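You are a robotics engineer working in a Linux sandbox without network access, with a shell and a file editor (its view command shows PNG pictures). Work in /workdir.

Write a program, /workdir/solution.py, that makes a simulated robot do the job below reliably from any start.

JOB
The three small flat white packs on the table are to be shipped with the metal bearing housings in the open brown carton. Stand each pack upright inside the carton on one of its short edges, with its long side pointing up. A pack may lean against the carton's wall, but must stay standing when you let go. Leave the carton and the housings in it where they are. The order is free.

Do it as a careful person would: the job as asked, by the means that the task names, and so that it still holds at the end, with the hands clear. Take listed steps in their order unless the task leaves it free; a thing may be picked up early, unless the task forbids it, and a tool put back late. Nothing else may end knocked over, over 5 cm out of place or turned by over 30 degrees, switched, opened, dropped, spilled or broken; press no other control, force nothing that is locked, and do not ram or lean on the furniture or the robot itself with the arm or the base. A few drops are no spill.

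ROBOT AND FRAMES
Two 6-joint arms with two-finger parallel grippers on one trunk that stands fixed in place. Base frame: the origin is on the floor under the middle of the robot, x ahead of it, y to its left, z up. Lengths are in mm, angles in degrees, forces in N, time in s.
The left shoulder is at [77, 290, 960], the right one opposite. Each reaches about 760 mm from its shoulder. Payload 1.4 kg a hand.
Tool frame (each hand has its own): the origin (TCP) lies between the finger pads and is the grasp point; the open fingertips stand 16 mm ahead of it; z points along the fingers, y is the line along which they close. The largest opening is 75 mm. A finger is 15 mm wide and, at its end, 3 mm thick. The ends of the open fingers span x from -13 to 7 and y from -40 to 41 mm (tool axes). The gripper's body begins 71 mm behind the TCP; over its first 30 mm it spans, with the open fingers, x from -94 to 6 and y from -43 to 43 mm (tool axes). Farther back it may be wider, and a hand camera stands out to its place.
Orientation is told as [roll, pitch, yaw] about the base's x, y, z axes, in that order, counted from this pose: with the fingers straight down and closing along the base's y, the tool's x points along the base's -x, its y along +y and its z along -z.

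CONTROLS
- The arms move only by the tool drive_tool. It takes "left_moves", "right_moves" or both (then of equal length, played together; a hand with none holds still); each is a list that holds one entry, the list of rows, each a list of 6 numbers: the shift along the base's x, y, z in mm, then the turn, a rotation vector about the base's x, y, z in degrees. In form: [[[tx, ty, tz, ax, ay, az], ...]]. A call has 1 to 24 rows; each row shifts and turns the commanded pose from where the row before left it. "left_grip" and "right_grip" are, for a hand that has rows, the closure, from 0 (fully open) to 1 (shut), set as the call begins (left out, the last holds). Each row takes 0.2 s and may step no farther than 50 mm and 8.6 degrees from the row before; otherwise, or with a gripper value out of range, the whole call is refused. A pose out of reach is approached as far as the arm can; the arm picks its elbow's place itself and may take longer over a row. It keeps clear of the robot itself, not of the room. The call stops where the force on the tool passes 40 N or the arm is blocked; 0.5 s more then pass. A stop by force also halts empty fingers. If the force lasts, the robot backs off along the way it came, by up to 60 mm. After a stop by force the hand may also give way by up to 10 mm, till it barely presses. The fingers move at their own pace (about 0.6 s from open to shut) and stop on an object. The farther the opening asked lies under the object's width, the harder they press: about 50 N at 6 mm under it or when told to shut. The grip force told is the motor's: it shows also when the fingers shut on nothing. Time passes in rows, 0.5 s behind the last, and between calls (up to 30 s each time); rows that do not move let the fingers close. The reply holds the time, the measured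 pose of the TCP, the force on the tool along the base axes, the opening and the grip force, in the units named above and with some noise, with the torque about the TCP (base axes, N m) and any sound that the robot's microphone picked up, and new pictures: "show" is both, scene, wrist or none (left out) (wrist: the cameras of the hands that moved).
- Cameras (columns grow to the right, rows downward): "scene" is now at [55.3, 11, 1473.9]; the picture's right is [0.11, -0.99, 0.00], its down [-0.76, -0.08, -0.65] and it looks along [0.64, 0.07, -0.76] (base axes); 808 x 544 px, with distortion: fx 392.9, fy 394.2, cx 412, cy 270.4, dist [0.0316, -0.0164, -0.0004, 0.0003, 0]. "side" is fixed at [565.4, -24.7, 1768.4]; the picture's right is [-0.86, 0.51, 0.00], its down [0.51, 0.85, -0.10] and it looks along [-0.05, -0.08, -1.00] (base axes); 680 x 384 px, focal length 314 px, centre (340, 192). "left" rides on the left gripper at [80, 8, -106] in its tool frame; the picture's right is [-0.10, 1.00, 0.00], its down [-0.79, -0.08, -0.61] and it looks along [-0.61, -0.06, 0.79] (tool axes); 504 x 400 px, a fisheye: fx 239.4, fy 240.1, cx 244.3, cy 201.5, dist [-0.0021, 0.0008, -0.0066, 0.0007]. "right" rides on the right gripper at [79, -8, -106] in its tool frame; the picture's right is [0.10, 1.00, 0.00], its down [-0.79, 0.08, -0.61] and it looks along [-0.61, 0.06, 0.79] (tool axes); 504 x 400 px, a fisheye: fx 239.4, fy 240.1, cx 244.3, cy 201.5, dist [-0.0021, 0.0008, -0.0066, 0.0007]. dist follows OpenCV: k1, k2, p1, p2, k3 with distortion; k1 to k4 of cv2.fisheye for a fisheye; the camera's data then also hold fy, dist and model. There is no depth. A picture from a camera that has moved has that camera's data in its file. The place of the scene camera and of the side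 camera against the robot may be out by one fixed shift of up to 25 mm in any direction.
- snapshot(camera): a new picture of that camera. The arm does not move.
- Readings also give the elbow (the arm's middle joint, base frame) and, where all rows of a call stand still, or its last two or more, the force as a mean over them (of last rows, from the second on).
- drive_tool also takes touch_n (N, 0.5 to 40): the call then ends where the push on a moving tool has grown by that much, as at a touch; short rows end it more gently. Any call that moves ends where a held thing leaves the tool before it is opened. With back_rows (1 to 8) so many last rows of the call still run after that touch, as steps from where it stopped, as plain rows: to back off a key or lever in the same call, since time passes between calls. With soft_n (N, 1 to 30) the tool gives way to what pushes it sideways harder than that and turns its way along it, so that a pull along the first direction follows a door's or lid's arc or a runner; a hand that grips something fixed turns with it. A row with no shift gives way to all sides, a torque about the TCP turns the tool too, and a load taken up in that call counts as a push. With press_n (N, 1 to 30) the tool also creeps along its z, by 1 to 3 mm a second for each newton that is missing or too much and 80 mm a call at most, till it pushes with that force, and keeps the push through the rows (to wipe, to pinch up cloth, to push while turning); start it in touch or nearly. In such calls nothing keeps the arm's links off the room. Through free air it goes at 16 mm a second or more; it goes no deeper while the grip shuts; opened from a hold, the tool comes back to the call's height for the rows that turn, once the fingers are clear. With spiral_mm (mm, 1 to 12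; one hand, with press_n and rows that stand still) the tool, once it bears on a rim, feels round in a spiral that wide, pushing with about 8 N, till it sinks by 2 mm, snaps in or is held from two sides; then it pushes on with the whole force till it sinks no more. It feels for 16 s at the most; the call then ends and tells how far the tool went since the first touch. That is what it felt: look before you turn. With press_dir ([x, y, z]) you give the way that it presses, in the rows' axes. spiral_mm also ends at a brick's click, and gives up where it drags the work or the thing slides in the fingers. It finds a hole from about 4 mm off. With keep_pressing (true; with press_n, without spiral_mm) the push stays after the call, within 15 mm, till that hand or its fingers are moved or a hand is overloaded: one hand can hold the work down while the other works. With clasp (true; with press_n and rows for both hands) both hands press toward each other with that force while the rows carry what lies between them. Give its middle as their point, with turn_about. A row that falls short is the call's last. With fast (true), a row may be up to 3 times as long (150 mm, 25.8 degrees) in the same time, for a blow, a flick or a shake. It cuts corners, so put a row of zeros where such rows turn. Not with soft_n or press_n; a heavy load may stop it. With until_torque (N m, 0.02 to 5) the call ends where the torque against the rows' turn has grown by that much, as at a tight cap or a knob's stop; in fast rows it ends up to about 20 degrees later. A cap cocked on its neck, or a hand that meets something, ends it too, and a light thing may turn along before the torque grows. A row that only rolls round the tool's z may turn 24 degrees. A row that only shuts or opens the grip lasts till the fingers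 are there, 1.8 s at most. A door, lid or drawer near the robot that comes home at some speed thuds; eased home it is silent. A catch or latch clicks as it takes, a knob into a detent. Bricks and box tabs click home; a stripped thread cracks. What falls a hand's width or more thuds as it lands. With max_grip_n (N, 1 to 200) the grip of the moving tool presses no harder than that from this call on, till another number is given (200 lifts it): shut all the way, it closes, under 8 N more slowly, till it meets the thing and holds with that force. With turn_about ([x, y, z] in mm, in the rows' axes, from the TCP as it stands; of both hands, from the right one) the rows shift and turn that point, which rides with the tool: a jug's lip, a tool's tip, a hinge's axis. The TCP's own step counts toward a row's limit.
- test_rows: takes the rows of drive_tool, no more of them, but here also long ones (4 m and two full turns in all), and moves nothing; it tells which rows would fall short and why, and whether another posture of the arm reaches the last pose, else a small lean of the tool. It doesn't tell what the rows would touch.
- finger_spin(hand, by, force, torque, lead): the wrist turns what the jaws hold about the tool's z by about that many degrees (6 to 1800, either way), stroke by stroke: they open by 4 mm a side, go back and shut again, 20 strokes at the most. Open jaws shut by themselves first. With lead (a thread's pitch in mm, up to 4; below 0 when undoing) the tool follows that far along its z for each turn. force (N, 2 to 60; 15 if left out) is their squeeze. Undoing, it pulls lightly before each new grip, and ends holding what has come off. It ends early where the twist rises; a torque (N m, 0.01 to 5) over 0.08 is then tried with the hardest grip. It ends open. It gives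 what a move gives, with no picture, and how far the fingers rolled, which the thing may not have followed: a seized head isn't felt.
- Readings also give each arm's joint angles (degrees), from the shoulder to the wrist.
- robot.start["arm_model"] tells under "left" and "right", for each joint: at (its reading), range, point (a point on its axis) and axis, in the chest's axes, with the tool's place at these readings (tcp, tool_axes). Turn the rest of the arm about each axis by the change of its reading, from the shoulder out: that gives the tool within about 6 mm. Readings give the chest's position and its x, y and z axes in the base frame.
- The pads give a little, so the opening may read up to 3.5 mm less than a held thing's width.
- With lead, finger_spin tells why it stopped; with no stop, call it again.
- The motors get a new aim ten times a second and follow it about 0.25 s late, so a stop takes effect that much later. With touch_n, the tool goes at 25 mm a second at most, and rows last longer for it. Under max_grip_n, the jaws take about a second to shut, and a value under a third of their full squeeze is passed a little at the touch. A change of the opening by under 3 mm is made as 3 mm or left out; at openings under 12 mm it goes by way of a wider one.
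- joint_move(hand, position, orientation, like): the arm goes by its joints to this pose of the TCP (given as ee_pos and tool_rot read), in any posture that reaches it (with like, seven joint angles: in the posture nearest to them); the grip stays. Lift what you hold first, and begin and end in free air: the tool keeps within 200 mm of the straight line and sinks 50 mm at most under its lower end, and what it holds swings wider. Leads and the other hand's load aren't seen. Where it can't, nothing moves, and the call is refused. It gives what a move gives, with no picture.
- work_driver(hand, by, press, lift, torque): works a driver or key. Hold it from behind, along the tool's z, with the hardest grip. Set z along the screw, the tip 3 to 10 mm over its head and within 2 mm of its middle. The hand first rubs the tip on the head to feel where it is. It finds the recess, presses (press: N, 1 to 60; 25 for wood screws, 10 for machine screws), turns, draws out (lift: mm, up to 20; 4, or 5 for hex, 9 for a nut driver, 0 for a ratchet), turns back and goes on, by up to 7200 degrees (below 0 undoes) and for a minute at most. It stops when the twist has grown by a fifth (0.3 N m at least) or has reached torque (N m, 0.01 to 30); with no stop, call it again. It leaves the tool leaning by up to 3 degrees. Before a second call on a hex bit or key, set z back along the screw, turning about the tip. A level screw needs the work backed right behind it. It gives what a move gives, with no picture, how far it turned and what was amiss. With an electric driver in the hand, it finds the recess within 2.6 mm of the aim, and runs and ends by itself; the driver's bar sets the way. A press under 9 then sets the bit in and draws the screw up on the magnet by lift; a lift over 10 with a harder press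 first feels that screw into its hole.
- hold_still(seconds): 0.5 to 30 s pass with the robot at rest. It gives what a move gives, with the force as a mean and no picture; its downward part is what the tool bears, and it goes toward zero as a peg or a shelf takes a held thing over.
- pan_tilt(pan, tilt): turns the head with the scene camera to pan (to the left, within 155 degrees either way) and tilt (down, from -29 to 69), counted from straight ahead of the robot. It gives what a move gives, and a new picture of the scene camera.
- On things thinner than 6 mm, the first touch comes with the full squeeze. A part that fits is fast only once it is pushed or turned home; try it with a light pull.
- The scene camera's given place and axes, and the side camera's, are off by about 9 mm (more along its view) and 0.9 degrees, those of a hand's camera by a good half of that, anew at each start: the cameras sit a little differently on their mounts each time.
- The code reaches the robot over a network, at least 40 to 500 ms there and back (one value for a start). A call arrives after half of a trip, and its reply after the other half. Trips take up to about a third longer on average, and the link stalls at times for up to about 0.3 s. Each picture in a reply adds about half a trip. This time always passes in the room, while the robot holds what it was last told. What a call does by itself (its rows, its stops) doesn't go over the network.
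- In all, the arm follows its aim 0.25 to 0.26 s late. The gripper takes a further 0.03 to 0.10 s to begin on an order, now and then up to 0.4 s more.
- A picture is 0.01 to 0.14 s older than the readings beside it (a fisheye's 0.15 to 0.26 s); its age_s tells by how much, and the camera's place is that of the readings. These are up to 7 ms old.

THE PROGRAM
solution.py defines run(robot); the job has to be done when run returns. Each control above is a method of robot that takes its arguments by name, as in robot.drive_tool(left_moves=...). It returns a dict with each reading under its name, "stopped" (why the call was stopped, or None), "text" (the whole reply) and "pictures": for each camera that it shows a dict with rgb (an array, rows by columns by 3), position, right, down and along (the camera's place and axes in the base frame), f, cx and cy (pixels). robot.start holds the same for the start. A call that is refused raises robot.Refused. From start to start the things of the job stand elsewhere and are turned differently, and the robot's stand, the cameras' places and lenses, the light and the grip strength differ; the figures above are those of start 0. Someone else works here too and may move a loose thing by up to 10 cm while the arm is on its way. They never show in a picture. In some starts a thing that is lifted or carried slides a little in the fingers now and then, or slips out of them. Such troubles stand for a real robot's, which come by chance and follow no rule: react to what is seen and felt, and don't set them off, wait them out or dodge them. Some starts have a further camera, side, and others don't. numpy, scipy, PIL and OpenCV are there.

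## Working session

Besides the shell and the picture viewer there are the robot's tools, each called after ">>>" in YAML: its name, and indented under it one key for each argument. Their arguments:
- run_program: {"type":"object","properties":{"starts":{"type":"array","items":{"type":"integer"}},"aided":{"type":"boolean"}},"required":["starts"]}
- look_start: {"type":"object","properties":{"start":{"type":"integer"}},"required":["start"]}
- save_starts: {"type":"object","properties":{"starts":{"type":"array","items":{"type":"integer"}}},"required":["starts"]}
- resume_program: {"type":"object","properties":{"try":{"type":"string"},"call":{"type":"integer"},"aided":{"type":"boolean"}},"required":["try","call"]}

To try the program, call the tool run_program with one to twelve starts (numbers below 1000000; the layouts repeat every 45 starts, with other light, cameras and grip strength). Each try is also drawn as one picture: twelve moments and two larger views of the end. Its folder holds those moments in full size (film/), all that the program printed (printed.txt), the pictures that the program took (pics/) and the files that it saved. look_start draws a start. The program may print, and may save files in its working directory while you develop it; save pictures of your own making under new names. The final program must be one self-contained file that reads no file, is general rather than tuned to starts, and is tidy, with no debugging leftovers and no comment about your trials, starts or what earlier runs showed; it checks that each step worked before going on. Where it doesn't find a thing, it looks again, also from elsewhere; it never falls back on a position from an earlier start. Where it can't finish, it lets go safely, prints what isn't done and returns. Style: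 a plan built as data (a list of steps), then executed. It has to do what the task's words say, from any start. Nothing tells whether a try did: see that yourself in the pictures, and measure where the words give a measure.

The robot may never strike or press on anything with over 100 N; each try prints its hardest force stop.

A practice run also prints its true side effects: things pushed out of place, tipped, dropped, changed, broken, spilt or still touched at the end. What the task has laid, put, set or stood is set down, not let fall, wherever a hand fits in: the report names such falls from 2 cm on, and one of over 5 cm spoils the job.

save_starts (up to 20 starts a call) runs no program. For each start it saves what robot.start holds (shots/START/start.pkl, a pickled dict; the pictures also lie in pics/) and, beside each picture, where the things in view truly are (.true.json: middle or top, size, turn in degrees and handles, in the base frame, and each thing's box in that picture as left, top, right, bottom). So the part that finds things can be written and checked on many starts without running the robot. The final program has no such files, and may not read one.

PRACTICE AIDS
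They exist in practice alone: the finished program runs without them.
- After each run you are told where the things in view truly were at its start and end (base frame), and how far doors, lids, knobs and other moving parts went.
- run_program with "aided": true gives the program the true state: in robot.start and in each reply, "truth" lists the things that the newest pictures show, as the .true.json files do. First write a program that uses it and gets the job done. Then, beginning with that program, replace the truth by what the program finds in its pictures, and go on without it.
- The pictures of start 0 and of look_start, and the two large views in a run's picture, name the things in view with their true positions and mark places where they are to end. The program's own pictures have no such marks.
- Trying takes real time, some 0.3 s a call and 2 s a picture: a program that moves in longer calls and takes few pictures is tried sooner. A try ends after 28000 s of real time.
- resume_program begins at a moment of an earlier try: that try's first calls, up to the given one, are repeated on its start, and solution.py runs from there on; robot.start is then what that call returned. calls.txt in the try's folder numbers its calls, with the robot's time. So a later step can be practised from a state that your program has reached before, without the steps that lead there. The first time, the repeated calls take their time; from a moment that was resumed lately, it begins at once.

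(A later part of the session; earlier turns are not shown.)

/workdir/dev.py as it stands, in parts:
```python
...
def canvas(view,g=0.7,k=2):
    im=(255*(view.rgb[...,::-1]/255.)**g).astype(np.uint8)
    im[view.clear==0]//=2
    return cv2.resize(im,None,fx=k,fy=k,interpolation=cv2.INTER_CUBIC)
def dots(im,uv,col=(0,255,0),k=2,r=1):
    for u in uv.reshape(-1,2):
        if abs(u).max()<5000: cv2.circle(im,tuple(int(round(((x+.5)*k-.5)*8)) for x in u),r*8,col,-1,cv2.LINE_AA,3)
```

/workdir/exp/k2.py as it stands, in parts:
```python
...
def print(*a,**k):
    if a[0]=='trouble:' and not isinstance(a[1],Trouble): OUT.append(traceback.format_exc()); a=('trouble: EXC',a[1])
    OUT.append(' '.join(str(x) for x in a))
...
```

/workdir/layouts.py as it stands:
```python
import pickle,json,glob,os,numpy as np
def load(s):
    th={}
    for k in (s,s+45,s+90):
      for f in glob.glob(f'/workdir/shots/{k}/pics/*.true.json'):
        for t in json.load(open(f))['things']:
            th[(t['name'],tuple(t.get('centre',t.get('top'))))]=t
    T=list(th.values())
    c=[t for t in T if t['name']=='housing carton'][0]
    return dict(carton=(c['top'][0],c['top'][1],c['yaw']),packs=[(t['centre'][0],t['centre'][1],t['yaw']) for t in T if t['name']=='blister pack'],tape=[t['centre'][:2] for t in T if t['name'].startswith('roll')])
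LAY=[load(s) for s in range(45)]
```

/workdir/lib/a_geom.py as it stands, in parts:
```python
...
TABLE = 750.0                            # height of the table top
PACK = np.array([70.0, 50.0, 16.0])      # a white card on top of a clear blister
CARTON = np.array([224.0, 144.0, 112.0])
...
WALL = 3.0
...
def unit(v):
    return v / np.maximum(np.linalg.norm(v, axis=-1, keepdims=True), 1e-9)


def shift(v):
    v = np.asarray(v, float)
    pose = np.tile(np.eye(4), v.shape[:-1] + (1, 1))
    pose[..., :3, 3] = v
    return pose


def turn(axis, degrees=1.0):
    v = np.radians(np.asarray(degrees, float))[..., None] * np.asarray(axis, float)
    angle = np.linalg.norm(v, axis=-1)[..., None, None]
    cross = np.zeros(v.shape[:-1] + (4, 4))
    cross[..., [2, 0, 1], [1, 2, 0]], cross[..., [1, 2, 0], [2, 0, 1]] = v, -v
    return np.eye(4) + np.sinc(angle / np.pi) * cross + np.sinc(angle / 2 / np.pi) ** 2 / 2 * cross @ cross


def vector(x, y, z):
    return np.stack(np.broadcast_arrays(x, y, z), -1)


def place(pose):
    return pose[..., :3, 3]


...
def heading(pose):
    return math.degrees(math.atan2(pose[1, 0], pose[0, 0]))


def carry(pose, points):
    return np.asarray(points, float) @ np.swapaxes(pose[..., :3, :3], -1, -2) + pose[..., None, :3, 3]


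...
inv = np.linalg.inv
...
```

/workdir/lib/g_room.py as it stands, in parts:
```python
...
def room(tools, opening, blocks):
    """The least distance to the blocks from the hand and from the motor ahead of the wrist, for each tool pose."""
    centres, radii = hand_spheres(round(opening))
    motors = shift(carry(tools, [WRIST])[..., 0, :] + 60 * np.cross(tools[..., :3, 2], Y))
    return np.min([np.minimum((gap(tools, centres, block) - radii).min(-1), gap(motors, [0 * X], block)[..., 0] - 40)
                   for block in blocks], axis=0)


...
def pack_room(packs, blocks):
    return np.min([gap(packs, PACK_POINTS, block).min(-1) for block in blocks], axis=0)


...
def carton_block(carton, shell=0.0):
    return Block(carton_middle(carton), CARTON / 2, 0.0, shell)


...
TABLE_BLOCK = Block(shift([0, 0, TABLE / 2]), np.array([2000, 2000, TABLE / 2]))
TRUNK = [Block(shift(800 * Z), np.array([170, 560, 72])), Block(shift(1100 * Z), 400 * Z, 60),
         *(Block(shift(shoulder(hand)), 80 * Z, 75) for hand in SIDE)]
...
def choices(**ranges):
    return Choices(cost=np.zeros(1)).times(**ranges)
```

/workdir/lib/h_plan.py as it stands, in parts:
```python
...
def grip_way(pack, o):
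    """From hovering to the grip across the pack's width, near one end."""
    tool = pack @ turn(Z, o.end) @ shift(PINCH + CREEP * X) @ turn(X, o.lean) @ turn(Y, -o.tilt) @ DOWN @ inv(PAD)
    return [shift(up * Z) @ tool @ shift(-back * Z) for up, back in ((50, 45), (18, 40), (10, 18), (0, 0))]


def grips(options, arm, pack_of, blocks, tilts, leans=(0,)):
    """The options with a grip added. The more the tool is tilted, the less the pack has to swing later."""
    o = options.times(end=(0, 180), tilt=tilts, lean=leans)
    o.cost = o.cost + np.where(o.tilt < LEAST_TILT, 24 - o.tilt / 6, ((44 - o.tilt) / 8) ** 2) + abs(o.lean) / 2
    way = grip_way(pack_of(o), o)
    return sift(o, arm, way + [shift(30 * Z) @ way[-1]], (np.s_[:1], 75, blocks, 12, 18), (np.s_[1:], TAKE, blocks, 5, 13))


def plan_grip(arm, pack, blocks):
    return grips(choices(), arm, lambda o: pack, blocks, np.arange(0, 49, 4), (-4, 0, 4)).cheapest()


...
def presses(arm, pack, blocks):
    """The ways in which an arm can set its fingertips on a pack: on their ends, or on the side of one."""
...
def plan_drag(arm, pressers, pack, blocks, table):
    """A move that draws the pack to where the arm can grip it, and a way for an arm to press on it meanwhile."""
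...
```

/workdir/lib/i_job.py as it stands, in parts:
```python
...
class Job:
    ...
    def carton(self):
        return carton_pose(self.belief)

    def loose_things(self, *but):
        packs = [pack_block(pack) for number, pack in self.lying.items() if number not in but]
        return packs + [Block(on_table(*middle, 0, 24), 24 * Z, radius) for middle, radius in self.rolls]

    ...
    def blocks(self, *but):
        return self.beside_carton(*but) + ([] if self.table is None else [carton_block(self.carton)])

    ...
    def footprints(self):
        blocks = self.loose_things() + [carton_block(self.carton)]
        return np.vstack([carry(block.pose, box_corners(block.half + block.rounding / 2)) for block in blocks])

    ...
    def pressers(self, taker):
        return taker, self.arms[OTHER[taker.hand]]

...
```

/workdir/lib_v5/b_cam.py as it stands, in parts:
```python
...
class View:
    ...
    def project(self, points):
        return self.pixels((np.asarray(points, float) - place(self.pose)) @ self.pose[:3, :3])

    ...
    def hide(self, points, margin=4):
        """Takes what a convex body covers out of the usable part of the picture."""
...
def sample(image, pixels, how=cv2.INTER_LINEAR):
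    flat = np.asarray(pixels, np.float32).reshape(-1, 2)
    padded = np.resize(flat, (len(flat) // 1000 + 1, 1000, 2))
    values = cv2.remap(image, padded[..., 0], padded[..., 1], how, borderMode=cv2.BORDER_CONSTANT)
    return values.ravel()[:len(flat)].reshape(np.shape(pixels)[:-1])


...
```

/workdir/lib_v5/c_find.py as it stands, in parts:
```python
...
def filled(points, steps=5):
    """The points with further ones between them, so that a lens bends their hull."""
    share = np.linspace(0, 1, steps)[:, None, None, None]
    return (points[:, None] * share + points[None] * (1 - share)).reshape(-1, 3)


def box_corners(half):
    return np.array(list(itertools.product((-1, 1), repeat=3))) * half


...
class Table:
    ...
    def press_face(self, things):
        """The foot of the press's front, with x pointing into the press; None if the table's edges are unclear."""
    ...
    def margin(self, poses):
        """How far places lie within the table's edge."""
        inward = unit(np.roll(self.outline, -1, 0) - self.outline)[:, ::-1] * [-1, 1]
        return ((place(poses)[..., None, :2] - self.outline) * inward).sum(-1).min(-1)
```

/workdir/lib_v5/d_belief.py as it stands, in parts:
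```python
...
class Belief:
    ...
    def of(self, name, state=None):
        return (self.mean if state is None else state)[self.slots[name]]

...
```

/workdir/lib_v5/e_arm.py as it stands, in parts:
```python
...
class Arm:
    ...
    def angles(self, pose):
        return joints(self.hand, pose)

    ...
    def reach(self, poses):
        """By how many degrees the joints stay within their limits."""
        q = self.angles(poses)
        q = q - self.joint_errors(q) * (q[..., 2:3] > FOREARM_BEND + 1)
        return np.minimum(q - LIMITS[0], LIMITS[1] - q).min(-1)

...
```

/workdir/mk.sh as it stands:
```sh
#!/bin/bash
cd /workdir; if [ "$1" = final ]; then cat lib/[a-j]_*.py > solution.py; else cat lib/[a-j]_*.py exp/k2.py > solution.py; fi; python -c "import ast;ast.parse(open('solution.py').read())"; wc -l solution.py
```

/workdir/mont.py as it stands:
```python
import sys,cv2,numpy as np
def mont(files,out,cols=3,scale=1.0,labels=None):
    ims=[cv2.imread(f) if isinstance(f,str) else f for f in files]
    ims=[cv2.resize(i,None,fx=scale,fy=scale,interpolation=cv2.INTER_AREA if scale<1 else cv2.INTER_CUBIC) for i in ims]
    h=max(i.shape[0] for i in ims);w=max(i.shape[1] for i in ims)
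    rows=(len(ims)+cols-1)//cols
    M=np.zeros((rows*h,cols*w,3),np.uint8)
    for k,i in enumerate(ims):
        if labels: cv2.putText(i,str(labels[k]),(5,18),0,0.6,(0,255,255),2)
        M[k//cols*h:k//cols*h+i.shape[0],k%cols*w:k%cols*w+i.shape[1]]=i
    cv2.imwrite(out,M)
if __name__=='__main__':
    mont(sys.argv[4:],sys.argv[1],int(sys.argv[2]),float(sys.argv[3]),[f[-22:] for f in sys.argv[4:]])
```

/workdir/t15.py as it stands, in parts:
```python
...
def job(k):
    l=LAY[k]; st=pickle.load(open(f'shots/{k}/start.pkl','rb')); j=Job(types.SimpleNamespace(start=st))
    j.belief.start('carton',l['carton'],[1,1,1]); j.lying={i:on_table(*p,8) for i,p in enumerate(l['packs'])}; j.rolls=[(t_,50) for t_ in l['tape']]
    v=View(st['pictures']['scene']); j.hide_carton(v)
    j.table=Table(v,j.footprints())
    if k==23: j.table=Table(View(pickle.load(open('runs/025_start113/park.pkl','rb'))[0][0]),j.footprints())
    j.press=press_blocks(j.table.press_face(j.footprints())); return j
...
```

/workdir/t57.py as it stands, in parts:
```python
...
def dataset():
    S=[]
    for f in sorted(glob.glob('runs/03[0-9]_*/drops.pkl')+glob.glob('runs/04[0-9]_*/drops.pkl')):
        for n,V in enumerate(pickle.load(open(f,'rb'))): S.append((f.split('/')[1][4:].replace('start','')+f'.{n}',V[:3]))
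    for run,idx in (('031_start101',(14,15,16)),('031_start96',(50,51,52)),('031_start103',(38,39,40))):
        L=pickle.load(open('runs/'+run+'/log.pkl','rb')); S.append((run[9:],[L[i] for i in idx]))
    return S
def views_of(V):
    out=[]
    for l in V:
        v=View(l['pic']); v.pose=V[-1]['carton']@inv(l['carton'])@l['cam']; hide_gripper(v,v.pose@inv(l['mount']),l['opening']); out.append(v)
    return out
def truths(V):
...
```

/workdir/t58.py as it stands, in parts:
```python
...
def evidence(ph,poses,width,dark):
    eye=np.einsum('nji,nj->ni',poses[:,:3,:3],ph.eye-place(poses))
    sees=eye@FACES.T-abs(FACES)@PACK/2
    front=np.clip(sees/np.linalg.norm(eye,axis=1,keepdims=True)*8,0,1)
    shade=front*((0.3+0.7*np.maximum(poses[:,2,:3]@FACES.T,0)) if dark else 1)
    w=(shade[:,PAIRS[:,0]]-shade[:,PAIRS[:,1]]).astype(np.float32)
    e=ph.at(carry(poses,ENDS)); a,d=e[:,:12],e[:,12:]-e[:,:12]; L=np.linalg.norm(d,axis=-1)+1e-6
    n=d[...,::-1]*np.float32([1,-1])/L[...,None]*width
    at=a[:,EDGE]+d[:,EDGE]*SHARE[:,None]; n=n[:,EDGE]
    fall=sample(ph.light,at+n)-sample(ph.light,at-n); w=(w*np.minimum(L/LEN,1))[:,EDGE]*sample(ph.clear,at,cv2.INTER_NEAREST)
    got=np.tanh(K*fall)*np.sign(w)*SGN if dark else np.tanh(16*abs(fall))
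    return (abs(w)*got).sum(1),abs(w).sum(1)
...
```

```bash
cd /workdir && ./mk.sh && cat t52.py && cat t15.py && cat dev.py | head -60
```

```text
1902 solution.py
from t15 import *
import t15
H=[]
def go(j,arm,a,b,held):
    arm.held=held; arm.opening=75 if held is None else 50; arm.read=a
    try:
        w=plan_travel(arm,b,j.blocks()+[TABLE_BLOCK],j.table)
        if held is None: return ''
        q=[arm.angles(p) for p in [a]+w]; P=np.concatenate([tool_pose(arm.hand,np.linspace(x,y,15))@held for x,y in zip(q,q[1:])])
        return f'<z{P[:,2,3].max()-TABLE:.0f} m{j.table.margin(P).min():.0f} c{pack_room(P,j.blocks()).min():.0f}>'
    except Trouble: return '!!!'
    finally: arm.held=None
src=open('t15.py').read(); exec(src[src.index("if __name__"):])
from dev import *
from layouts import LAY
import time
def job(k):
    l=LAY[k]; st=pickle.load(open(f'shots/{k}/start.pkl','rb')); j=Job(types.SimpleNamespace(start=st))
    j.belief.start('carton',l['carton'],[1,1,1]); j.lying={i:on_table(*p,8) for i,p in enumerate(l['packs'])}; j.rolls=[(t_,50) for t_ in l['tape']]
    v=View(st['pictures']['scene']); j.hide_carton(v)
    j.table=Table(v,j.footprints())
    if k==23: j.table=Table(View(pickle.load(open('runs/025_start113/park.pkl','rb'))[0][0]),j.footprints())
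    j.press=press_blocks(j.table.press_face(j.footprints())); return j
def go(j,arm,a,b,held):
    arm.held=held; arm.opening=75 if held is None else 50; arm.read=a
    try: w=plan_travel(arm,b,j.blocks()+[TABLE_BLOCK],j.table); return '.'*(len(w)-1)
    except Trouble: return '!!!'
    finally: arm.held=None
if __name__=='__main__':
  for k in map(int,sys.argv[1:]):
    j=job(k); t=time.time()
    try: P=plan_packing(j)
    except Trouble as e: print(k,e); continue
    s=f'{k} {time.time()-t:.0f}s '; t=time.time()
    for st in P:
      try:
        n=st.action.__name__; a=st.arguments
        if n=='drag':
            d=plan_drag(a[0],j.pressers(a[0]),j.lying[a[1]],j.blocks(a[1]),j.table); s+=f' D{d.arm.hand[0]}{np.linalg.norm(d.move):.0f}'+'s'*int(d.press.spot>0); j.lying[a[1]]=shift(d.move)@j.lying[a[1]]
        if n=='grip':
            g=plan_grip(a[0],j.lying[a[1]],j.blocks(a[1])); w=grip_way(j.lying[a[1]],g); s+=' '+go(j,a[0],HOME[a[0].hand],w[0],None)+f'G{a[0].hand[0]}{g.tilt}'; b=90-g.tilt; del j.lying[a[1]]; at=shift(30*Z)@w[-1]
        if n=='lay_down':
            h=plan_handover(a[0],min(90-b,48),a[1],j.blocks(),j.table); s+=f' H{place(h.pack)[:2]}'; j.lying[a[2]]=h.pack
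        if n=='pivot':
            pv=plan_pivot(a[0],j.carton,held_at(b),a[1]-4,j.beside_carton(),j.table); w=pivot_way(j.carton,held_at(b),a[1]-4,pv); s+=' '+go(j,a[0],at,w[0],held_at(b))+f'P{round(pv.cost)}'; at=w[-1]; b=a[1]-2
        if n=='lower': s+=' '+go(j,a[0],at,slot_way(a[0],j.carton,a[1],held_at(b))[0],held_at(b))+f'L{a[1].cost:.0f}'+(f'r{a[1].rest}' if a[1].rest>3 else '')+(f'd{a[1].drop}' if a[1].drop else '')+(f't{a[1].tip}' if abs(a[1].tip)>12 else '')+' |'
      except AttributeError as e: s+=f' NO-{n}'; break
    print(s,f'{time.time()-t:.0f}s',flush=True)
import glob,pickle,sys
for f in sorted(glob.glob('/workdir/lib/[a-j]_*.py')): exec(open(f).read())
from mont import mont
np.set_printoptions(precision=1,suppress=True,linewidth=200)
def read_pose(r,h):
    P=shift(r[h+'_ee_pos']); P[:3,:3]=Rotation.from_euler('xyz',r[h+'_tool_rot'],degrees=True).as_matrix(); return P@DOWN
def canvas(view,g=0.7,k=2):
    im=(255*(view.rgb[...,::-1]/255.)**g).astype(np.uint8)
    im[view.clear==0]//=2
    return cv2.resize(im,None,fx=k,fy=k,interpolation=cv2.INTER_CUBIC)
def dots(im,uv,col=(0,255,0),k=2,r=1):
    for u in uv.reshape(-1,2):
        if abs(u).max()<5000: cv2.circle(im,tuple(int(round(((x+.5)*k-.5)*8)) for x in u),r*8,col,-1,cv2.LINE_AA,3)
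```

```bash
cd /workdir && export OMP_NUM_THREADS=1; (timeout 560 python t15.py $(seq 0 2 44) > v/o1.txt 2>&1 &) ; timeout 560 python t15.py $(seq 1 2 43) > v/o2.txt 2>&1; sleep 15; cat v/o1.txt v/o2.txt | sort -n | cut -c1-170
```

```text
0 12s  Gr44 ..P3 ..L16r11d9t24 | Dl180 .Gr44 .P3 .L26r16t-30 | Dl260 ..Gr44 P3 .L23r11d26 | 3s
1 22s  Gl36 .P3 .L2 | Dl100 Gl44 .P1 .L3 | Dr120 Gr28 ..P5 .L1 | 3s
2 16s  Gr44 .P1 .L1 | .Gr44 ..P1 .L0 | Dl100 Gl44 ..P2 .L1 | 3s
3 36s  Gl28 .P6 .L3d9 | Dr60 ..Gr44 ..P4 .L4t-18 | Dl80 Gl44 ..P1 .L4 | 5s
4 24s  .Gl40 ..P4 .L2 | Gl28 ..P10 .L0 | Dr180 .Gr44 .P1 .L0 | 4s
5 19s  Gr44 P4 .L3 | .Gl44 .P1 .L1 | Gl28 .P6 .L0 | 2s
6 14s  Gr44 .P6 .L43r16d35 | Gl44 ..P3 .L31r16d26 | Gl44 ..P3 .L35r7d35t24 | 2s
7 15s  Gl44 .P2 .L14r11d16 | Dl60 Gl44 ..P3 .L6t-24 | Dr120 .Gl44 ..P3 .L6t24 | 3s
8 17s  .Gl36 ..P6 ..L1 | Gl44 P4 .L1 | Dr100 Gr44 .P1 .L1 | 4s
9 16s  Gr44 ..P2 .L3 | .Gl48 ..P1 .L1 | Gl48 .P1 .L1 | 2s
10 17s  Gr44 ..P0 .L2 | Gl44 .P4 ..L10d9t-24 | Gl44 .P3 .L13r11d16 | 2s
11 15s  Gl44 .P3 .L6r7 | Dr80 Gr44 ..P4 .L2 | Dl260 Gl44 P3 .L5r7 | 3s
12 12s  .Gr44 ..P4 .L1 | Gr44 P4 ..L1 | Gl40 .P1 .L1 | 3s
13 11s  Gl44 P3 .L14r7d9t24 | Gl28 .P10 .L27r16d16t-24 | Dl60s Gl40 ..P4 .L21r16d16 | 2s
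14 19s  Gl32 .P3 .L1 | Gr32 ..P4 .L1 | Dl100 Gl44 ..P0 .L1 | 2s
15 18s  Gl44 .P1 .L2 | .Gl28 ..P6 .L1 | Dl60 Gl44 .P1 .L3 | 3s
16 10s  Gr40 ..P3 .L4t18 | Dl220 ..Gr44 ..P2 .L9r11 | Dl280 ..Gr44 ..P2 .L4t-18 | 2s
17 19s  Gr44 ..P1 .L0 | Gl44 .P1 .L0 | .Gr32 ..P5 .L0 | 3s
18 9s  Gr44 ..P0 .L1 | Gl44 .P1 .L4 | .Gr40 ..P1 .L1 | 2s
19 16s  .Gl44 ..P0 .L1 | Gl40 .P0 .L0 | Dr20 .Gr44 ..P0 .L1 | 2s
20 17s  Gr44 .P2 .L8t-18 | .Gl36 P6 ..L7t-24 | Dl160 .Gr44 ..P1 .L6t18 | 2s
21 12s  Gl28 ..P6 .L3r7 | ..Gl48 ..P1 .L1 | Dl140 Gl44 ..P1 .L3 | 2s
22 30s  Gl40 ..P1 .L2 | Gl28 .P6 .L0 | NO-grip 1s
23 19s  Dr120 .Gr44 ..P0 .L1 | Dr200s ..Gr48 ..P0 .L1 | Gr4 H[ 340. -300.] .Gr44 ..P0 .L3 | 4s
24 16s  Gr44 .P1 .L1 | Gl44 ..P3 .L1 | Gl36 ..P3 .L1 | 2s
25 12s  Gr44 ..P0 .L1 | .Gr44 ..P0 .L1 | Gl44 ..P2 .L1 | 2s
26 13s  Gr44 .P2 .L3r7 | Gl28 .P8 .L4t18 | Dl280 Gl44 .P3 .L1 | 2s
27 13s  Gr44 P4 .L1 | Gl44 .P3 .L6r7 | Gl44 .P3 .L4r7 | 2s
28 17s  Gr44 ..P3 .L0 | Gl44 ..P1 .L0 | Gl44 .P1 .L2 | 3s
29 16s  Gl44 ..P2 .L0 | .Gl28 ..P7 .L1 | Gl28 P7 .L0 | 2s
30 9s  Gr44 ..P3 .L12r11t-24 | Gl44 ..P4 ..L19r7t30 | Dl260 .Gr48 .P2 ..L16r11d9t24 | 2s
31 10s  Gr44 .P8 .L7t24 | Dl140 .Gr44 ..P8 .L9d9t-24 | Dl220 Gl44 H[580. 120.] .Gr44 ..P7 .L17r11d16 | 6s
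32 16s  Gr44 .P1 .L1 | Gl28 ..P10 .L3 | Dl120 Gl28 ..P10 .L1 | 3s
33 17s  Gr44 ..P4 .L1 | Gl32 .P4 .L3 | Dl140 Gl40 ..P1 .L1 | 2s
34 15s  .Gl44 ..P2 .L2 | Gl44 .P2 .L1 | Gl40 ..P2 .L1 | 2s
35 15s  Gr44 ..P1 .L5r7 | Gl32 ..P8 .L12r11t24 | Dr220 .Gr44 .P1 .L3r7 | 3s
36 8s  Gr44 ..P2 ..L2 | Gl44 .P2 .L9r7t-18 | .Gr44 ..P1 .L1 | 1s
37 15s  Gr44 ..P1 .L2 | Gl44 ..P1 .L2 | Gl44 ..P1 .L1 | 2s
38 18s  Gl44 .P2 .L6t-18 | Dr80 Gr44 .P0 .L2 | Dl320 .Gr44 ..P0 .L2 | 3s
39 17s  Gl28 ..P9 .L1 | Gr44 .P3 .L9r7t24 | Dl220s Gl44 ..P3 .L3 | 3s
40 11s  Gr44 ..P3 .L7r7t24 | .Gr44 ..P3 .L5r7d9 | Dl180 .Gr44 ..P3 .L6r7 | 3s
41 20s  Gr44 .P1 .L1 | Gl44 ..P3 .L1 | Dl60 Gl44 ..P3 .L0 | 2s
42 9s  Gr44 ..P3 .L4 | Gl44 ..P1 .L2 | Gl44 .P1 .L1 | 2s
43 19s  Gr44 .P1 .L1 | Gl44 .P3 .L0 | Gl28 .P9 .L1 | 1s
44 24s  Gl44 .P2 .L0 | Gr40 .P3 .L1 | Dl140 Gr44 ..P2 .L3 | 3s
```

```bash
cd /workdir && export OMP_NUM_THREADS=1; cat > t59.py <<'E'
from t15 import *
j=job(22); print('carton',j.belief.of('carton'),[place(p)[:2] for p in j.lying.values()],j.rolls)
face=j.table.press_face(j.footprints()); print('face',place(face),heading(face)); print([place(inv(face)@p) for p in j.lying.values()], place(inv(face)@j.carton))
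for n,p in j.lying.items():
    for name,bl in (('all',j.blocks(*j.lying)),('nocable',j.loose_things(*j.lying)+[j.press[0],j.press[2],carton_block(j.carton)]),('nopress',j.loose_things(*j.lying)+[carton_block(j.carton)])):
        print(n,name,[(h,len(presses(a,p,bl)),bool(plan_grip(a,p,bl)),bool(plan_drag(a,j.pressers(a),p,bl,j.table))) for h,a in j.arms.items()])
E
python t59.py; ls shots/22/pics
```

```text
carton [391.  41. -88.] [array([ 351., -129.]), array([591., 293.]), array([459., 292.])] [([355.0, 418.0], 50)]
face [777.5  48.2 750. ] 3.5462036132812504
[array([-436.7, -150.5,    8. ]), array([-171. ,  255.9,    8. ]), array([-302.8,  263.1,    8. ])] [-386.2   16.7    0. ]
0 all [('left', 256, False, False), ('right', 501, False, False)]
0 nocable [('left', 256, False, False), ('right', 501, False, False)]
0 nopress [('left', 256, False, False), ('right', 501, False, False)]
1 all [('left', 603, True, True), ('right', 0, False, False)]
1 nocable [('left', 606, True, True), ('right', 0, False, False)]
1 nopress [('left', 606, True, True), ('right', 0, False, False)]
2 all [('left', 528, True, True), ('right', 20, False, True)]
2 nocable [('left', 528, True, True), ('right', 20, False, True)]
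2 nopress [('left', 528, True, True), ('right', 20, False, True)]
000_left.json
000_left.png
000_left.true.json
000_right.json
000_right.png
000_right.true.json
000_scene.json
000_scene.png
000_scene.true.json
000_side.json
000_side.png
000_side.true.json
```

```bash
cd /workdir && export OMP_NUM_THREADS=1; cat > t59.py <<'E'
from t15 import *
j=job(22); p=j.lying[0]; bl=j.blocks(*j.lying); print(heading(p), pack_room(p,bl), j.table.margin(p))
def move_of(o): return place(turn(Z, o.toward) @ shift(vector(o.length, 0, 0)))
o = choices(length=np.arange(20, 361, 20), toward=np.arange(0, 360, 15))
sweep = np.array([shift(share * move_of(o)) @ p for share in np.linspace(0.1, 1, 10)])
o = o[(pack_room(sweep, bl).min(0) > 13) & (j.table.margin(sweep[-1]) > min(j.table.margin(p), 45) - 1)]
print(len(o))
for h,a in j.arms.items():
    g=grips(o, a, lambda o: shift(move_of(o)) @ p, bl, (8, 28, 36, 44)); print(h,len(g))
    g=grips(o, a, lambda o: shift(move_of(o)) @ p, [TABLE_BLOCK._replace(half=TABLE_BLOCK.half*.5)], (8, 28, 36, 44)); print(h,'noblocks',len(g))
    for e in (0,180):
      for t in (0,8,28,44):
        w=np.array(grip_way(shift([0,-100,0])@p,types.SimpleNamespace(end=e,lean=0,tilt=t))); print(h,e,t,a.reach(w),room(w,66,bl),room(w,75,TRUNK), a.angles(w[-1]))
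E
python t59.py
```

```text
-5.0 27.98754160012374 25.000000978984644
8
left 0
left noblocks 9
left 0 0 [-15.2 -15.2 -15.2 -15.2] [107.1  96.7  95.7  95.7] [110.9  90.1  72.5  63.1] [59.3 85.1 13.8 81.1 90.  54.3]
left 0 8 [-15.2 -15.2 -15.2 -15.2] [105.5  95.3  94.6  94.7] [90.8 65.  49.6 45.4] [61.2 84.5 13.8 77.2 96.6 55.9]
left 0 28 [-15.2 -15.2 -15.2 -15.2] [105.1  95.7  94.6  94.6] [34.3  0.9  4.8 13.2] [ 66.4  84.7  13.8  67.2 114.4  58.3]
left 0 44 [ 7.7 13.3 12.1 10.1] [107.   97.   94.5  94.5] [-13.1 -28.8 -13.6  -1.1] [ 70.7  74.5  39.1  44.7 129.3  57.9]
left 180 0 [-15.2 -15.2 -15.2 -15.2] [106.4  95.6  94.5  94.5] [109.8 101.9 101.8 101.8] [  63.2   84.9   13.8   81.4   90.  -121.8]
left 180 8 [-15.2 -15.2 -15.2 -15.2] [109.1  97.5  94.6  94.6] [128.3 117.3 113.1 110.6] [  61.2   84.6   13.8   86.1   83.4 -124.1]
left 180 28 [-18.9 -15.7 -15.2 -15.2] [113.6 104.6  97.3  94.7] [176.1 162.2 148.  139.3] [  56.5   85.8   13.8   98.8   68.4 -132. ]
left 180 44 [-30.  -27.2 -24.9 -23. ] [111.8 106.9 102.1  98. ] [209.1 199.3 180.6 167.3] [  53.4   88.3   13.8  110.6   58.7 -141. ]
right 0
right noblocks 15
right 0 0 [36.8 44.9 51.4 54.4] [107.1  96.7  95.7  95.7] [110.9  90.1  72.5  63.1] [ 12.3  28.7 120.6  30.6  90.   17.3]
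right 0 8 [45.6 48.9 46.9 45.7] [105.5  95.3  94.6  94.7] [90.8 65.  49.6 45.4] [ 13.7  22.7 129.3  20.3  92.6  18.5]
right 0 28 [30.6 26.1 25.3 25.2] [105.1  95.7  94.6  94.6] [34.3  0.9  4.8 13.2] [ 18.5  12.1 149.8  -7.9 100.8  21. ]
right 0 44 [13.6  9.2  9.5 10.7] [107.   97.   94.5  94.5] [-13.1 -28.8 -13.6  -1.1] [ 23.9  13.2 164.3 -37.7 109.6  21.7]
right 180 0 [-41.6 -41.6 -41.6 -41.6] [106.4  95.6  94.5  94.5] [109.8 101.9 101.8 101.8] [  15.4   21.2  133.1   25.7   90.  -159.6]
right 180 8 [-43.8 -43.8 -43.6 -43.5] [109.1  97.5  94.6  94.6] [128.3 117.3 113.1 110.6] [  13.7   25.9  124.2   37.5   87.4 -161.5]
right 180 28 [-49.  -48.9 -48.6 -48.2] [113.6 104.6  97.3  94.7] [176.1 162.2 148.  139.3] [  10.5   41.4  100.3   65.5   82.8 -166.2]
right 180 44 [-52.8 -52.7 -52.3 -52. ] [111.8 106.9 102.1  98. ] [209.1 199.3 180.6 167.3] [   8.7   56.8   78.6   87.8   80.5 -170. ]
```

View /workdir/shots/22/pics/000_scene.png

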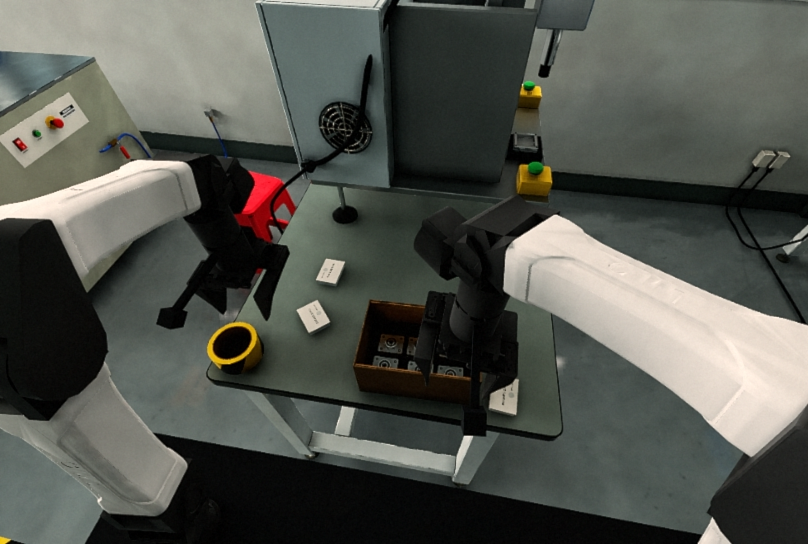

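```bash
cd /workdir && export OMP_NUM_THREADS=1; python t57.py | cut -c1-150; cat exp/drop2.py
```

```text
24.0 []
24.1 []
24.2 [([5.0, -8.0, 38.0], 180)]
34.0 [([11.0, -61.0, 28.0], 90)]
34.1 [([11.0, -61.0, 28.0], 90)]
37.0 [([-123.0, 137.0, 8.0], 180)]
37.1 [([-123.0, 137.0, 8.0], 180), ([-252.0, 66.0, -742.0], 180)]
37.2 [([-123.0, 137.0, 8.0], 180), ([36.0, -26.0, 38.0], 180), ([-252.0, 66.0, -742.0], 180)]
42.0 [([54.0, -59.0, 38.0], 90)]
42.1 [([54.0, -59.0, 38.0], 90)]
42.2 [([54.0, -59.0, 38.0], 90), ([230.0, -974.0, -742.0], 180)]
9.0 []
136.0 []
136.1 []
136.2 []
137.0 []
137.1 [([-60.0, -23.0, 55.0], 90)]
137.2 [([-193.0, 179.0, 35.0], 90), ([-60.0, -23.0, 55.0], 90)]
138.0 []
138.1 [([-17.0, 11.0, 37.0], 169)]
138.2 [([-14.0, 9.0, 37.0], 170), ([-83.0, 30.0, 35.0], 153)]
142.0 [([-95.0, 29.0, 47.0], 77)]
142.1 [([-95.0, 29.0, 47.0], 77)]
143.0 []
144.0 [([-14.0, -42.0, 54.0], 74)]
144.1 [([-11.0, -48.0, 52.0], 56), ([-45.0, -14.0, 47.0], 152)]
144.2 [([-11.0, -48.0, 52.0], 56), ([-239.0, 64.0, 25.0], 90), ([-47.0, -13.0, 47.0], 152)]
101 [([-33.0, -57.0, 28.0], 90)]
96 [([55.0, 43.0, 35.0], 158), ([-10.0, -61.0, 38.0], 90), ([-102.0, 11.0, 38.0], 90)]
103 [([101.0, 16.0, 38.0], 90), ([30.0, -58.0, 38.0], 90), ([-34.0, -57.0, 38.0], 90)]

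def misplace(job,arm,slot,mode,rng):
    """practice only: lets a pack go where it should not be"""
    if mode in ('edge','stand'):
        o=choices(x=np.arange(300,650,30),y=np.arange(-500,501,30),yaw=np.arange(0,360,20))
        tip=52 if mode=='edge' else 0
        def packs(o): return on_table(o.x,o.y,o.yaw,3+(25*np.sin(np.radians(tip))+35*np.cos(np.radians(tip))))@turn(X,tip)@turn(Y,90)
        o=o[job.table.margin(packs(o))>80]; o=o[pack_room(packs(o),job.blocks())>40]; o.cost=o.cost+3*rng.random(len(o))
        T=packs(o)@inv(arm.held); o=sift(o,arm,[shift(40*Z)@T,T],(ALL,62,job.blocks()+[TABLE_BLOCK],8,12)).cheapest()
        T=packs(o)@inv(arm.held); job.travel(arm,shift(40*Z)@T); arm.glide(T,pace=0.3); arm.settle(T); arm.way_out=[shift(20*Z)@T@shift(-50*Z)]
    else:
        job.line_up(arm,lambda:slot_way(arm,job.carton,slot,arm.held)[0]); way=slot_way(arm,job.carton,slot,arm.held)
        if mode=='over':
            T=shift(rng.uniform(0,0.8)*(place(job.carton)-place(way[0]))*[1,1,0]+[0,0,rng.uniform(0,15)])@way[0]
            T=stepped(T,np.r_[0,0,0,rng.normal(0,10,3)]); arm.glide(T if arm.reach(T)>2 else way[0])
        else:
            k=int(rng.integers(0,4)); arm.glide(*way[:k+1],pace=0.4); arm.way_out=way[k::-1]
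    P=arm.tool()@arm.held; print('Q drop',mode,place(inv(job.carton)@P)); arm.open_to(60); job.back_out(arm); return P
def _run(robot):
    job=Job(robot); execute(plan_looking(job)); rng=np.random.default_rng(int(abs(robot.start['left_ee_pos'][0]*10+robot.start['left_contact_force'][0]*1000))); D=[]
    try:
      plan=plan_packing(job); groups=[]
      for st in plan:
          if st.action==job.confirm_slot: groups.append([])
          elif st.action!=job.check: groups[-1].append(st)
      for g,mode in zip(groups,('slot','over',rng.choice(['edge','edge','stand','over']))):
        try:
            execute(g[:-1]); arm,slot=g[-1].arguments; P=misplace(job,arm,slot,mode,rng)
        except Trouble as e:
            print('Q trouble',e); arm=g[-1].arguments[0]; job.back_out(arm)
            if arm.held is not None: break
            P=arm.tool()
        arm.open_to(75); arm.look(); inside=(abs(place(inv(job.carton)@P)[:2])<CARTON[:2]/2).all()
        pts=carry(job.carton,vector(*np.mgrid[-95:96:19,-55:56:22].reshape(2,-1),30)) if inside else place(P)*[1,1,0]+vector(*np.mgrid[-50:51:25,-50:51:25].reshape(2,-1),TABLE+16)
        tried=[]; V=[]
        for i in range(3):
            v=job.look_into_carton(arm,pts,tried); tried.append(arm.tool()); V.append(dict(entry(arm,'d'),housings=job.housings,drop=P,true_carton=true_carton(robot)))
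        job.park(arm); job.head.look(); V.append(dict(entry(job.head,'d'))); D.append(V)
        ps={tuple(t['centre']):t for v in V for t in v['truth'] if t['name']=='blister pack'}
        t=min(ps.values(),key=lambda t:np.linalg.norm(np.array(t['centre'])[:2]-place(P)[:2])); print('Q   lands',place(inv(true_carton(robot))@shift(t['centre'])).round(),t['tilt'])
    finally: pickle.dump(D,open('drops.pkl','wb')); LOG[:]=LOG[-1:]
```

```bash
cd /workdir && export OMP_NUM_THREADS=1; python t58.py 34.1 42.0 142.0 103 138.2 144.1
```

```text
34.1 | 6.4 0.80 err 4 tilt 90/90 | 5.6 0.75 err 28 tilt 12/90 1.4s
42.0 | 7.8 0.68 err 69 tilt 8/90 | 7.2 0.67 err 65 tilt 13/90 1.4s
138.2 | 14.5 0.91 err 3 tilt 2/10 | 11.1 0.94 err 5 tilt 6/27 | 5.8 0.97 err 41 tilt 9/27 1.4s
142.0 | 8.5 0.83 err 117 tilt 47/77 | 7.7 0.86 err 92 tilt 9/77 1.5s
144.1 | 6.4 0.64 err 3 tilt 19/28 | 6.0 0.80 err 10 tilt 71/56 | 5.1 0.98 err 5 tilt 78/56 1.5s
103 | 7.3 0.73 err 42 tilt 8/90 | 7.3 0.69 err 54 tilt 10/90 | 5.5 0.78 err 10 tilt 88/90 | 3.8 0.68 err 86 tilt 46/90 1.5s
```

View /workdir/v/a.png

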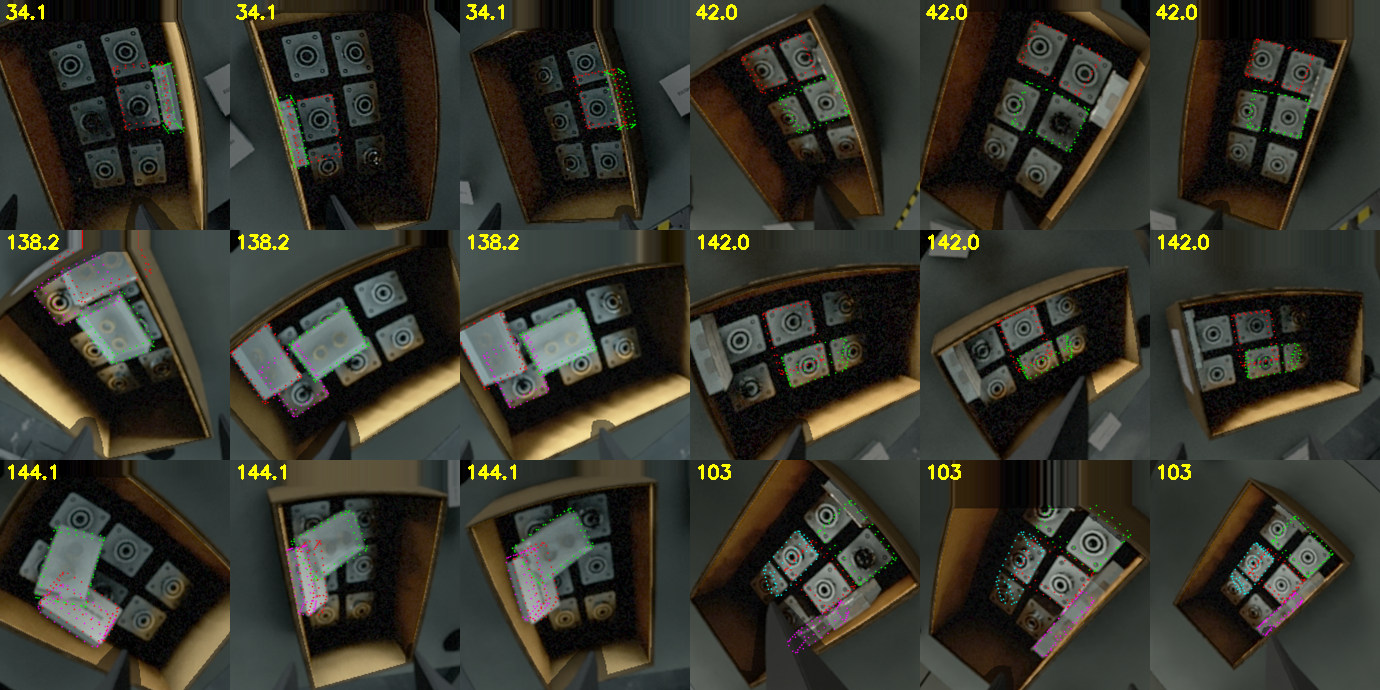

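```bash
cd /workdir && export OMP_NUM_THREADS=1; cat > t60.py <<'E'
from t57 import *
import time,os
FACES=np.vstack([np.eye(3),-np.eye(3)])
PAIRS=np.array([(a,b) for a,b in itertools.combinations(range(6),2) if (a-b)%3])
MID=(FACES[PAIRS[:,0]]+FACES[PAIRS[:,1]])*PACK/2; ALONG=np.cross(FACES[PAIRS[:,0]],FACES[PAIRS[:,1]])*PACK/2
ENDS=np.concatenate([MID-ALONG,MID+ALONG]); LEN=np.linalg.norm(ALONG,axis=1)*2
EDGE=np.repeat(np.arange(12),np.round(LEN/9).astype(int)); SHARE=np.concatenate([(np.arange(n)+.5)/n for n in np.round(LEN/9).astype(int)]).astype(np.float32)
INNER=vector(*np.mgrid[-28:29:14,-18:19:12].reshape(2,-1),0)
G=lambda k,d:float(os.environ.get(k,d))
K,BIAS,DIP,TOL,RED,LOW=G('K',4),G('BIAS',.4),G('DIP',25),G('TOL',.4),G('RED',.0),G('LOW',.3)
class Photo:
    def __init__(s,view,middle):
        s.eye=place(view.pose); s.corner=np.r_[middle[:2]-200,TABLE+40]
        px=view.project(s.corner+vector(*np.mgrid[:400,:400][::-1],0))
        soft=cv2.GaussianBlur(view.rgb,(0,0),0.7)
        s.light=sample(np.log(np.maximum(soft[...,2]-RED*soft[...,0],0)/(1-RED)+10).astype(np.float32),px); s.clear=sample(view.clear,px,cv2.INTER_NEAREST)
        s.low=cv2.erode(cv2.GaussianBlur(s.light,(0,0),1),np.ones((7,7),np.uint8))
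    def at(s,p): return ((s.eye+(p-s.eye)*(s.corner[2]-s.eye[2])/(p[...,2:]-s.eye[2])-s.corner)[...,:2]).astype(np.float32)
def evidence(ph,poses,width,dark):
    eye=np.einsum('nji,nj->ni',poses[:,:3,:3],ph.eye-place(poses))
    sees=eye@FACES.T-abs(FACES)@PACK/2
    front=np.clip(sees/np.linalg.norm(eye,axis=1,keepdims=True)*8,0,1)
    shade=front*((0.3+0.7*np.maximum(poses[:,2,:3]@FACES.T,0)) if dark else 1)
    w=(shade[:,PAIRS[:,0]]-shade[:,PAIRS[:,1]]).astype(np.float32)
    E=carry(poses,ENDS); e=ph.at(E); a,d=e[:,:12],e[:,12:]-e[:,:12]; L=np.linalg.norm(d,axis=-1)+1e-6
    n=d[...,::-1]*np.float32([1,-1])/L[...,None]*width
    at=a[:,EDGE]+d[:,EDGE]*SHARE[:,None]; n=n[:,EDGE]
    if dark: w=w*np.clip(((E[:,:12,2]+E[:,12:,2])/2-TABLE)/30,LOW,1)
    fall=sample(ph.light,at-n)-sample(ph.light,at+n); w=(w*np.minimum(L/LEN,1))[:,EDGE]*sample(ph.clear,at,cv2.INTER_NEAREST)
    got=np.tanh(K*fall)*np.sign(w) if dark else np.tanh(16*abs(fall))
    I=carry(poses,INNER); i=ph.at(I); ok=sample(ph.clear,i,cv2.INTER_NEAREST)*(I[...,2]>TABLE+28)
    ref=(sample(ph.light,i)*ok).sum(1,keepdims=True)/np.maximum(ok.sum(1,keepdims=True),1)
    dip=(np.clip(ref-sample(ph.low,i)-TOL,0,1)*ok).mean(1)*abs(unit(eye)[:,2])
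    return (abs(w)*got).sum(1)-DIP*dip,abs(w).sum(1)
def find(views,carton,middle,dark,rng):
    P=[Photo(v,middle) for v in views]
    def score(poses,width):
        got,w=np.sum([evidence(p,poses,width,dark) for p in P],0)
        pts=carry(inv(carton)@poses,box_corners(PACK/2)); low=pts[...,2].min(1)
        bad=np.maximum(2-low,0)+np.maximum(low-31,0)+np.maximum(27-pts[...,2].mean(1),0)+np.maximum(abs(pts[...,:2])-CARTON[:2]/2+WALL-1,0).max((1,2)) if dark else np.maximum(abs(low)-2,0)
        return (got-BIAS*w)/len(P)-0.5*bad,got/np.maximum(w,1)
    N=60000
    R=turn(Z,np.where(rng.random(N)<.5,rng.uniform(0,180,N),90*rng.integers(0,2,N)+rng.normal(0,5,N)))@turn(rng.normal(0,1,(N,3))*rng.choice([3,10,25],(N,1))*(1 if dark else .2))@np.array([np.eye(4),turn(X,90),turn(Y,90)])[rng.integers(0,3,N)]
    half=abs(R[:,:3,:3])@PACK/2
    if dark: xy=np.clip(rng.uniform(-1.15,1.15,(N,2)),-1,1)*(CARTON[:2]/2-WALL-2-half[:,:2]); z=np.maximum(half[:,2]+rng.choice([3,3,11,20,30],N),rng.uniform(28,38,N))
    else: xy=place(inv(carton)@shift(middle))[:2]+rng.uniform(-110,110,(N,2)); z=half[:,2]
    poses=carton@shift(np.c_[xy,z])@R
    for keep,kids,spread,width in ((600,15,4,4.),(300,25,3,3.),(120,40,2,2.2),(40,80,1.2,1.6),(15,150,.7,1.5),(8,150,.4,1.5)):
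        s=np.concatenate([score(poses[i:i+5000],width)[0] for i in range(0,len(poses),5000)])
        if len(poses)<N: s=s.reshape(-1,last); i=s.argmax(1)+last*np.arange(len(s)); poses=poses[i]; s=s.max(1)
        poses=np.repeat(poses[np.argsort(-s)[:keep]],kids,0); last=kids
        j=rng.normal(0,spread,(len(poses),6))*(rng.random((len(poses),6))<.6); j[::kids]=0
        poses=poses@shift(j[:,:3]*.8)@turn(j[:,3:]*1.8)
    s,q=score(poses,1.5); i=s.argmax(); return poses[i],s[i],q[i]
if __name__=='__main__':
  ims=[];lab=[]; rng=np.random.default_rng(0)
  for name,V in dataset():
    if sys.argv[1:] and name not in sys.argv[1:]: continue
    views=views_of(V); C=V[-1]['carton']; T=[(p,t) for p,t in truths(V) if abs(p[0])<112 and abs(p[1])<72]
    if 'drop' in V[0] and (abs(place(inv(C)@V[0]['drop'])[:2])>CARTON[:2]/2).any(): continue
    if not sys.argv[1:] and not T: continue
    for v in views:
        b=v.clear.copy(); v.hide(carry(C,filled(box_corners(CARTON/2-WALL)[1::2]*[1,1,0]+CARTON[2]*Z)),0); v.clear=cv2.erode(b-v.clear,np.ones((5,5),np.uint8))
    cs=[canvas(v,.6) for v in views]; out=name; t=time.time()
    for k in range(len(T)+1):
        p,s,q=find(views,C,place(C),True,rng); e=place(inv(C)@p); tr=min(T,key=lambda t:np.linalg.norm(t[0]-e)) if T else (e,0)
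        out+=f" | {s:.1f} {q:.2f} e{np.linalg.norm(tr[0]-e):.0f} {np.degrees(np.arccos(abs(p[2,2]))):.0f}/{min(tr[1],180-tr[1])}"
        for v,c in zip(views,cs): dots(c,v.project(carry(p,(ENDS[:12][EDGE]+(ENDS[12:]-ENDS[:12])[EDGE]*SHARE[:,None]))),[(0,255,0),(0,0,255),(255,0,255),(255,255,0)][k]); v.hide(carry(p,box_corners(PACK/2)),3)
    print(out)
    for v,c in zip(views,cs): ims.append(cv2.getRectSubPix(c,(460,460),tuple(map(float,2*v.project(place(C)+40*Z))))); lab.append(name)
  if sys.argv[1:]: mont(ims,'v/a.png',3 if len(ims)<10 else 6,0.9 if len(ims)<10 else 0.5,lab)
E
(RED=0.5 python t60.py > v/o2.txt &) ; python t60.py > v/o1.txt; sleep 5; cat v/o1.txt; echo; cat v/o2.txt
```

```text
24.2 | 15.2 0.95 e2 9/0 | 6.8 0.69 e74 7/0
34.0 | 8.5 0.82 e3 86/90 | 6.2 0.74 e94 1/90
34.1 | 5.9 0.77 e6 83/90 | 4.6 0.72 e27 11/90
37.2 | 15.6 0.94 e2 3/0 | 5.2 0.72 e106 6/0
42.0 | 7.8 0.69 e68 1/90 | 6.2 0.98 e3 90/90
42.1 | 8.2 0.73 e126 1/90 | 5.8 0.67 e73 2/90
42.2 | 7.6 0.72 e125 2/90 | 6.3 0.67 e73 2/90
137.1 | 10.0 0.89 e2 89/90 | 6.1 0.79 e44 10/90
138.1 | 13.1 0.87 e3 5/11 | 5.6 0.86 e38 79/11
138.2 | 14.4 0.91 e2 4/10 | 11.1 0.92 e6 4/27 | 5.6 0.97 e25 8/10
142.0 | 7.5 0.70 e101 3/77 | 6.1 0.80 e2 76/77
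144.0 | 8.5 0.74 e91 2/74 | 7.2 0.73 e5 77/74
144.1 | 6.7 0.67 e4 31/28 | 7.6 0.86 e4 57/56 | 4.5 0.73 e49 12/28
101 | 8.4 0.84 e2 84/90 | 3.4 0.87 e99 22/90
96 | 11.5 0.93 e1 23/22 | 4.6 0.85 e8 88/90 | 4.9 0.79 e48 3/90 | 4.3 0.70 e36 2/90
103 | 6.8 0.67 e30 5/90 | 5.6 0.85 e11 88/90 | 5.5 0.78 e69 5/90 | 3.5 0.78 e24 63/90

24.2 | 13.5 0.90 e8 11/0 | 6.1 0.63 e73 1/0
34.0 | 8.9 0.85 e2 88/90 | 5.7 0.68 e75 3/90
34.1 | 6.5 0.80 e4 87/90 | 4.8 0.75 e28 4/90
37.2 | 15.5 0.94 e2 3/0 | 4.4 0.62 e94 77/0
42.0 | 8.1 0.71 e68 4/90 | 6.5 0.79 e27 3/90
42.1 | 8.6 0.75 e125 1/90 | 5.6 0.67 e74 2/90
42.2 | 6.4 0.67 e126 1/90 | 4.7 0.60 e73 1/90
137.1 | 9.5 0.86 e3 90/90 | 4.8 0.64 e69 4/90
138.1 | 13.0 0.87 e3 5/11 | 6.6 0.77 e49 20/11
138.2 | 14.4 0.92 e2 3/10 | 11.3 0.92 e5 3/27 | 5.6 0.87 e12 11/10
142.0 | 8.6 0.74 e93 5/77 | 6.6 0.83 e3 76/77
144.0 | 8.8 0.76 e91 7/74 | 9.3 0.80 e3 76/74
144.1 | 6.8 0.70 e6 58/56 | 9.8 0.90 e5 14/28 | 4.6 0.75 e27 12/28
101 | 8.9 0.85 e3 90/90 | 3.8 0.58 e92 2/90
96 | 11.4 0.91 e2 21/22 | 5.1 0.74 e51 2/90 | 4.9 0.86 e10 88/90 | 4.7 0.79 e47 3/90
103 | 7.6 0.74 e47 1/90 | 6.9 0.84 e6 87/90 | 7.0 0.75 e53 3/90 | 3.2 0.92 e2 89/90
```

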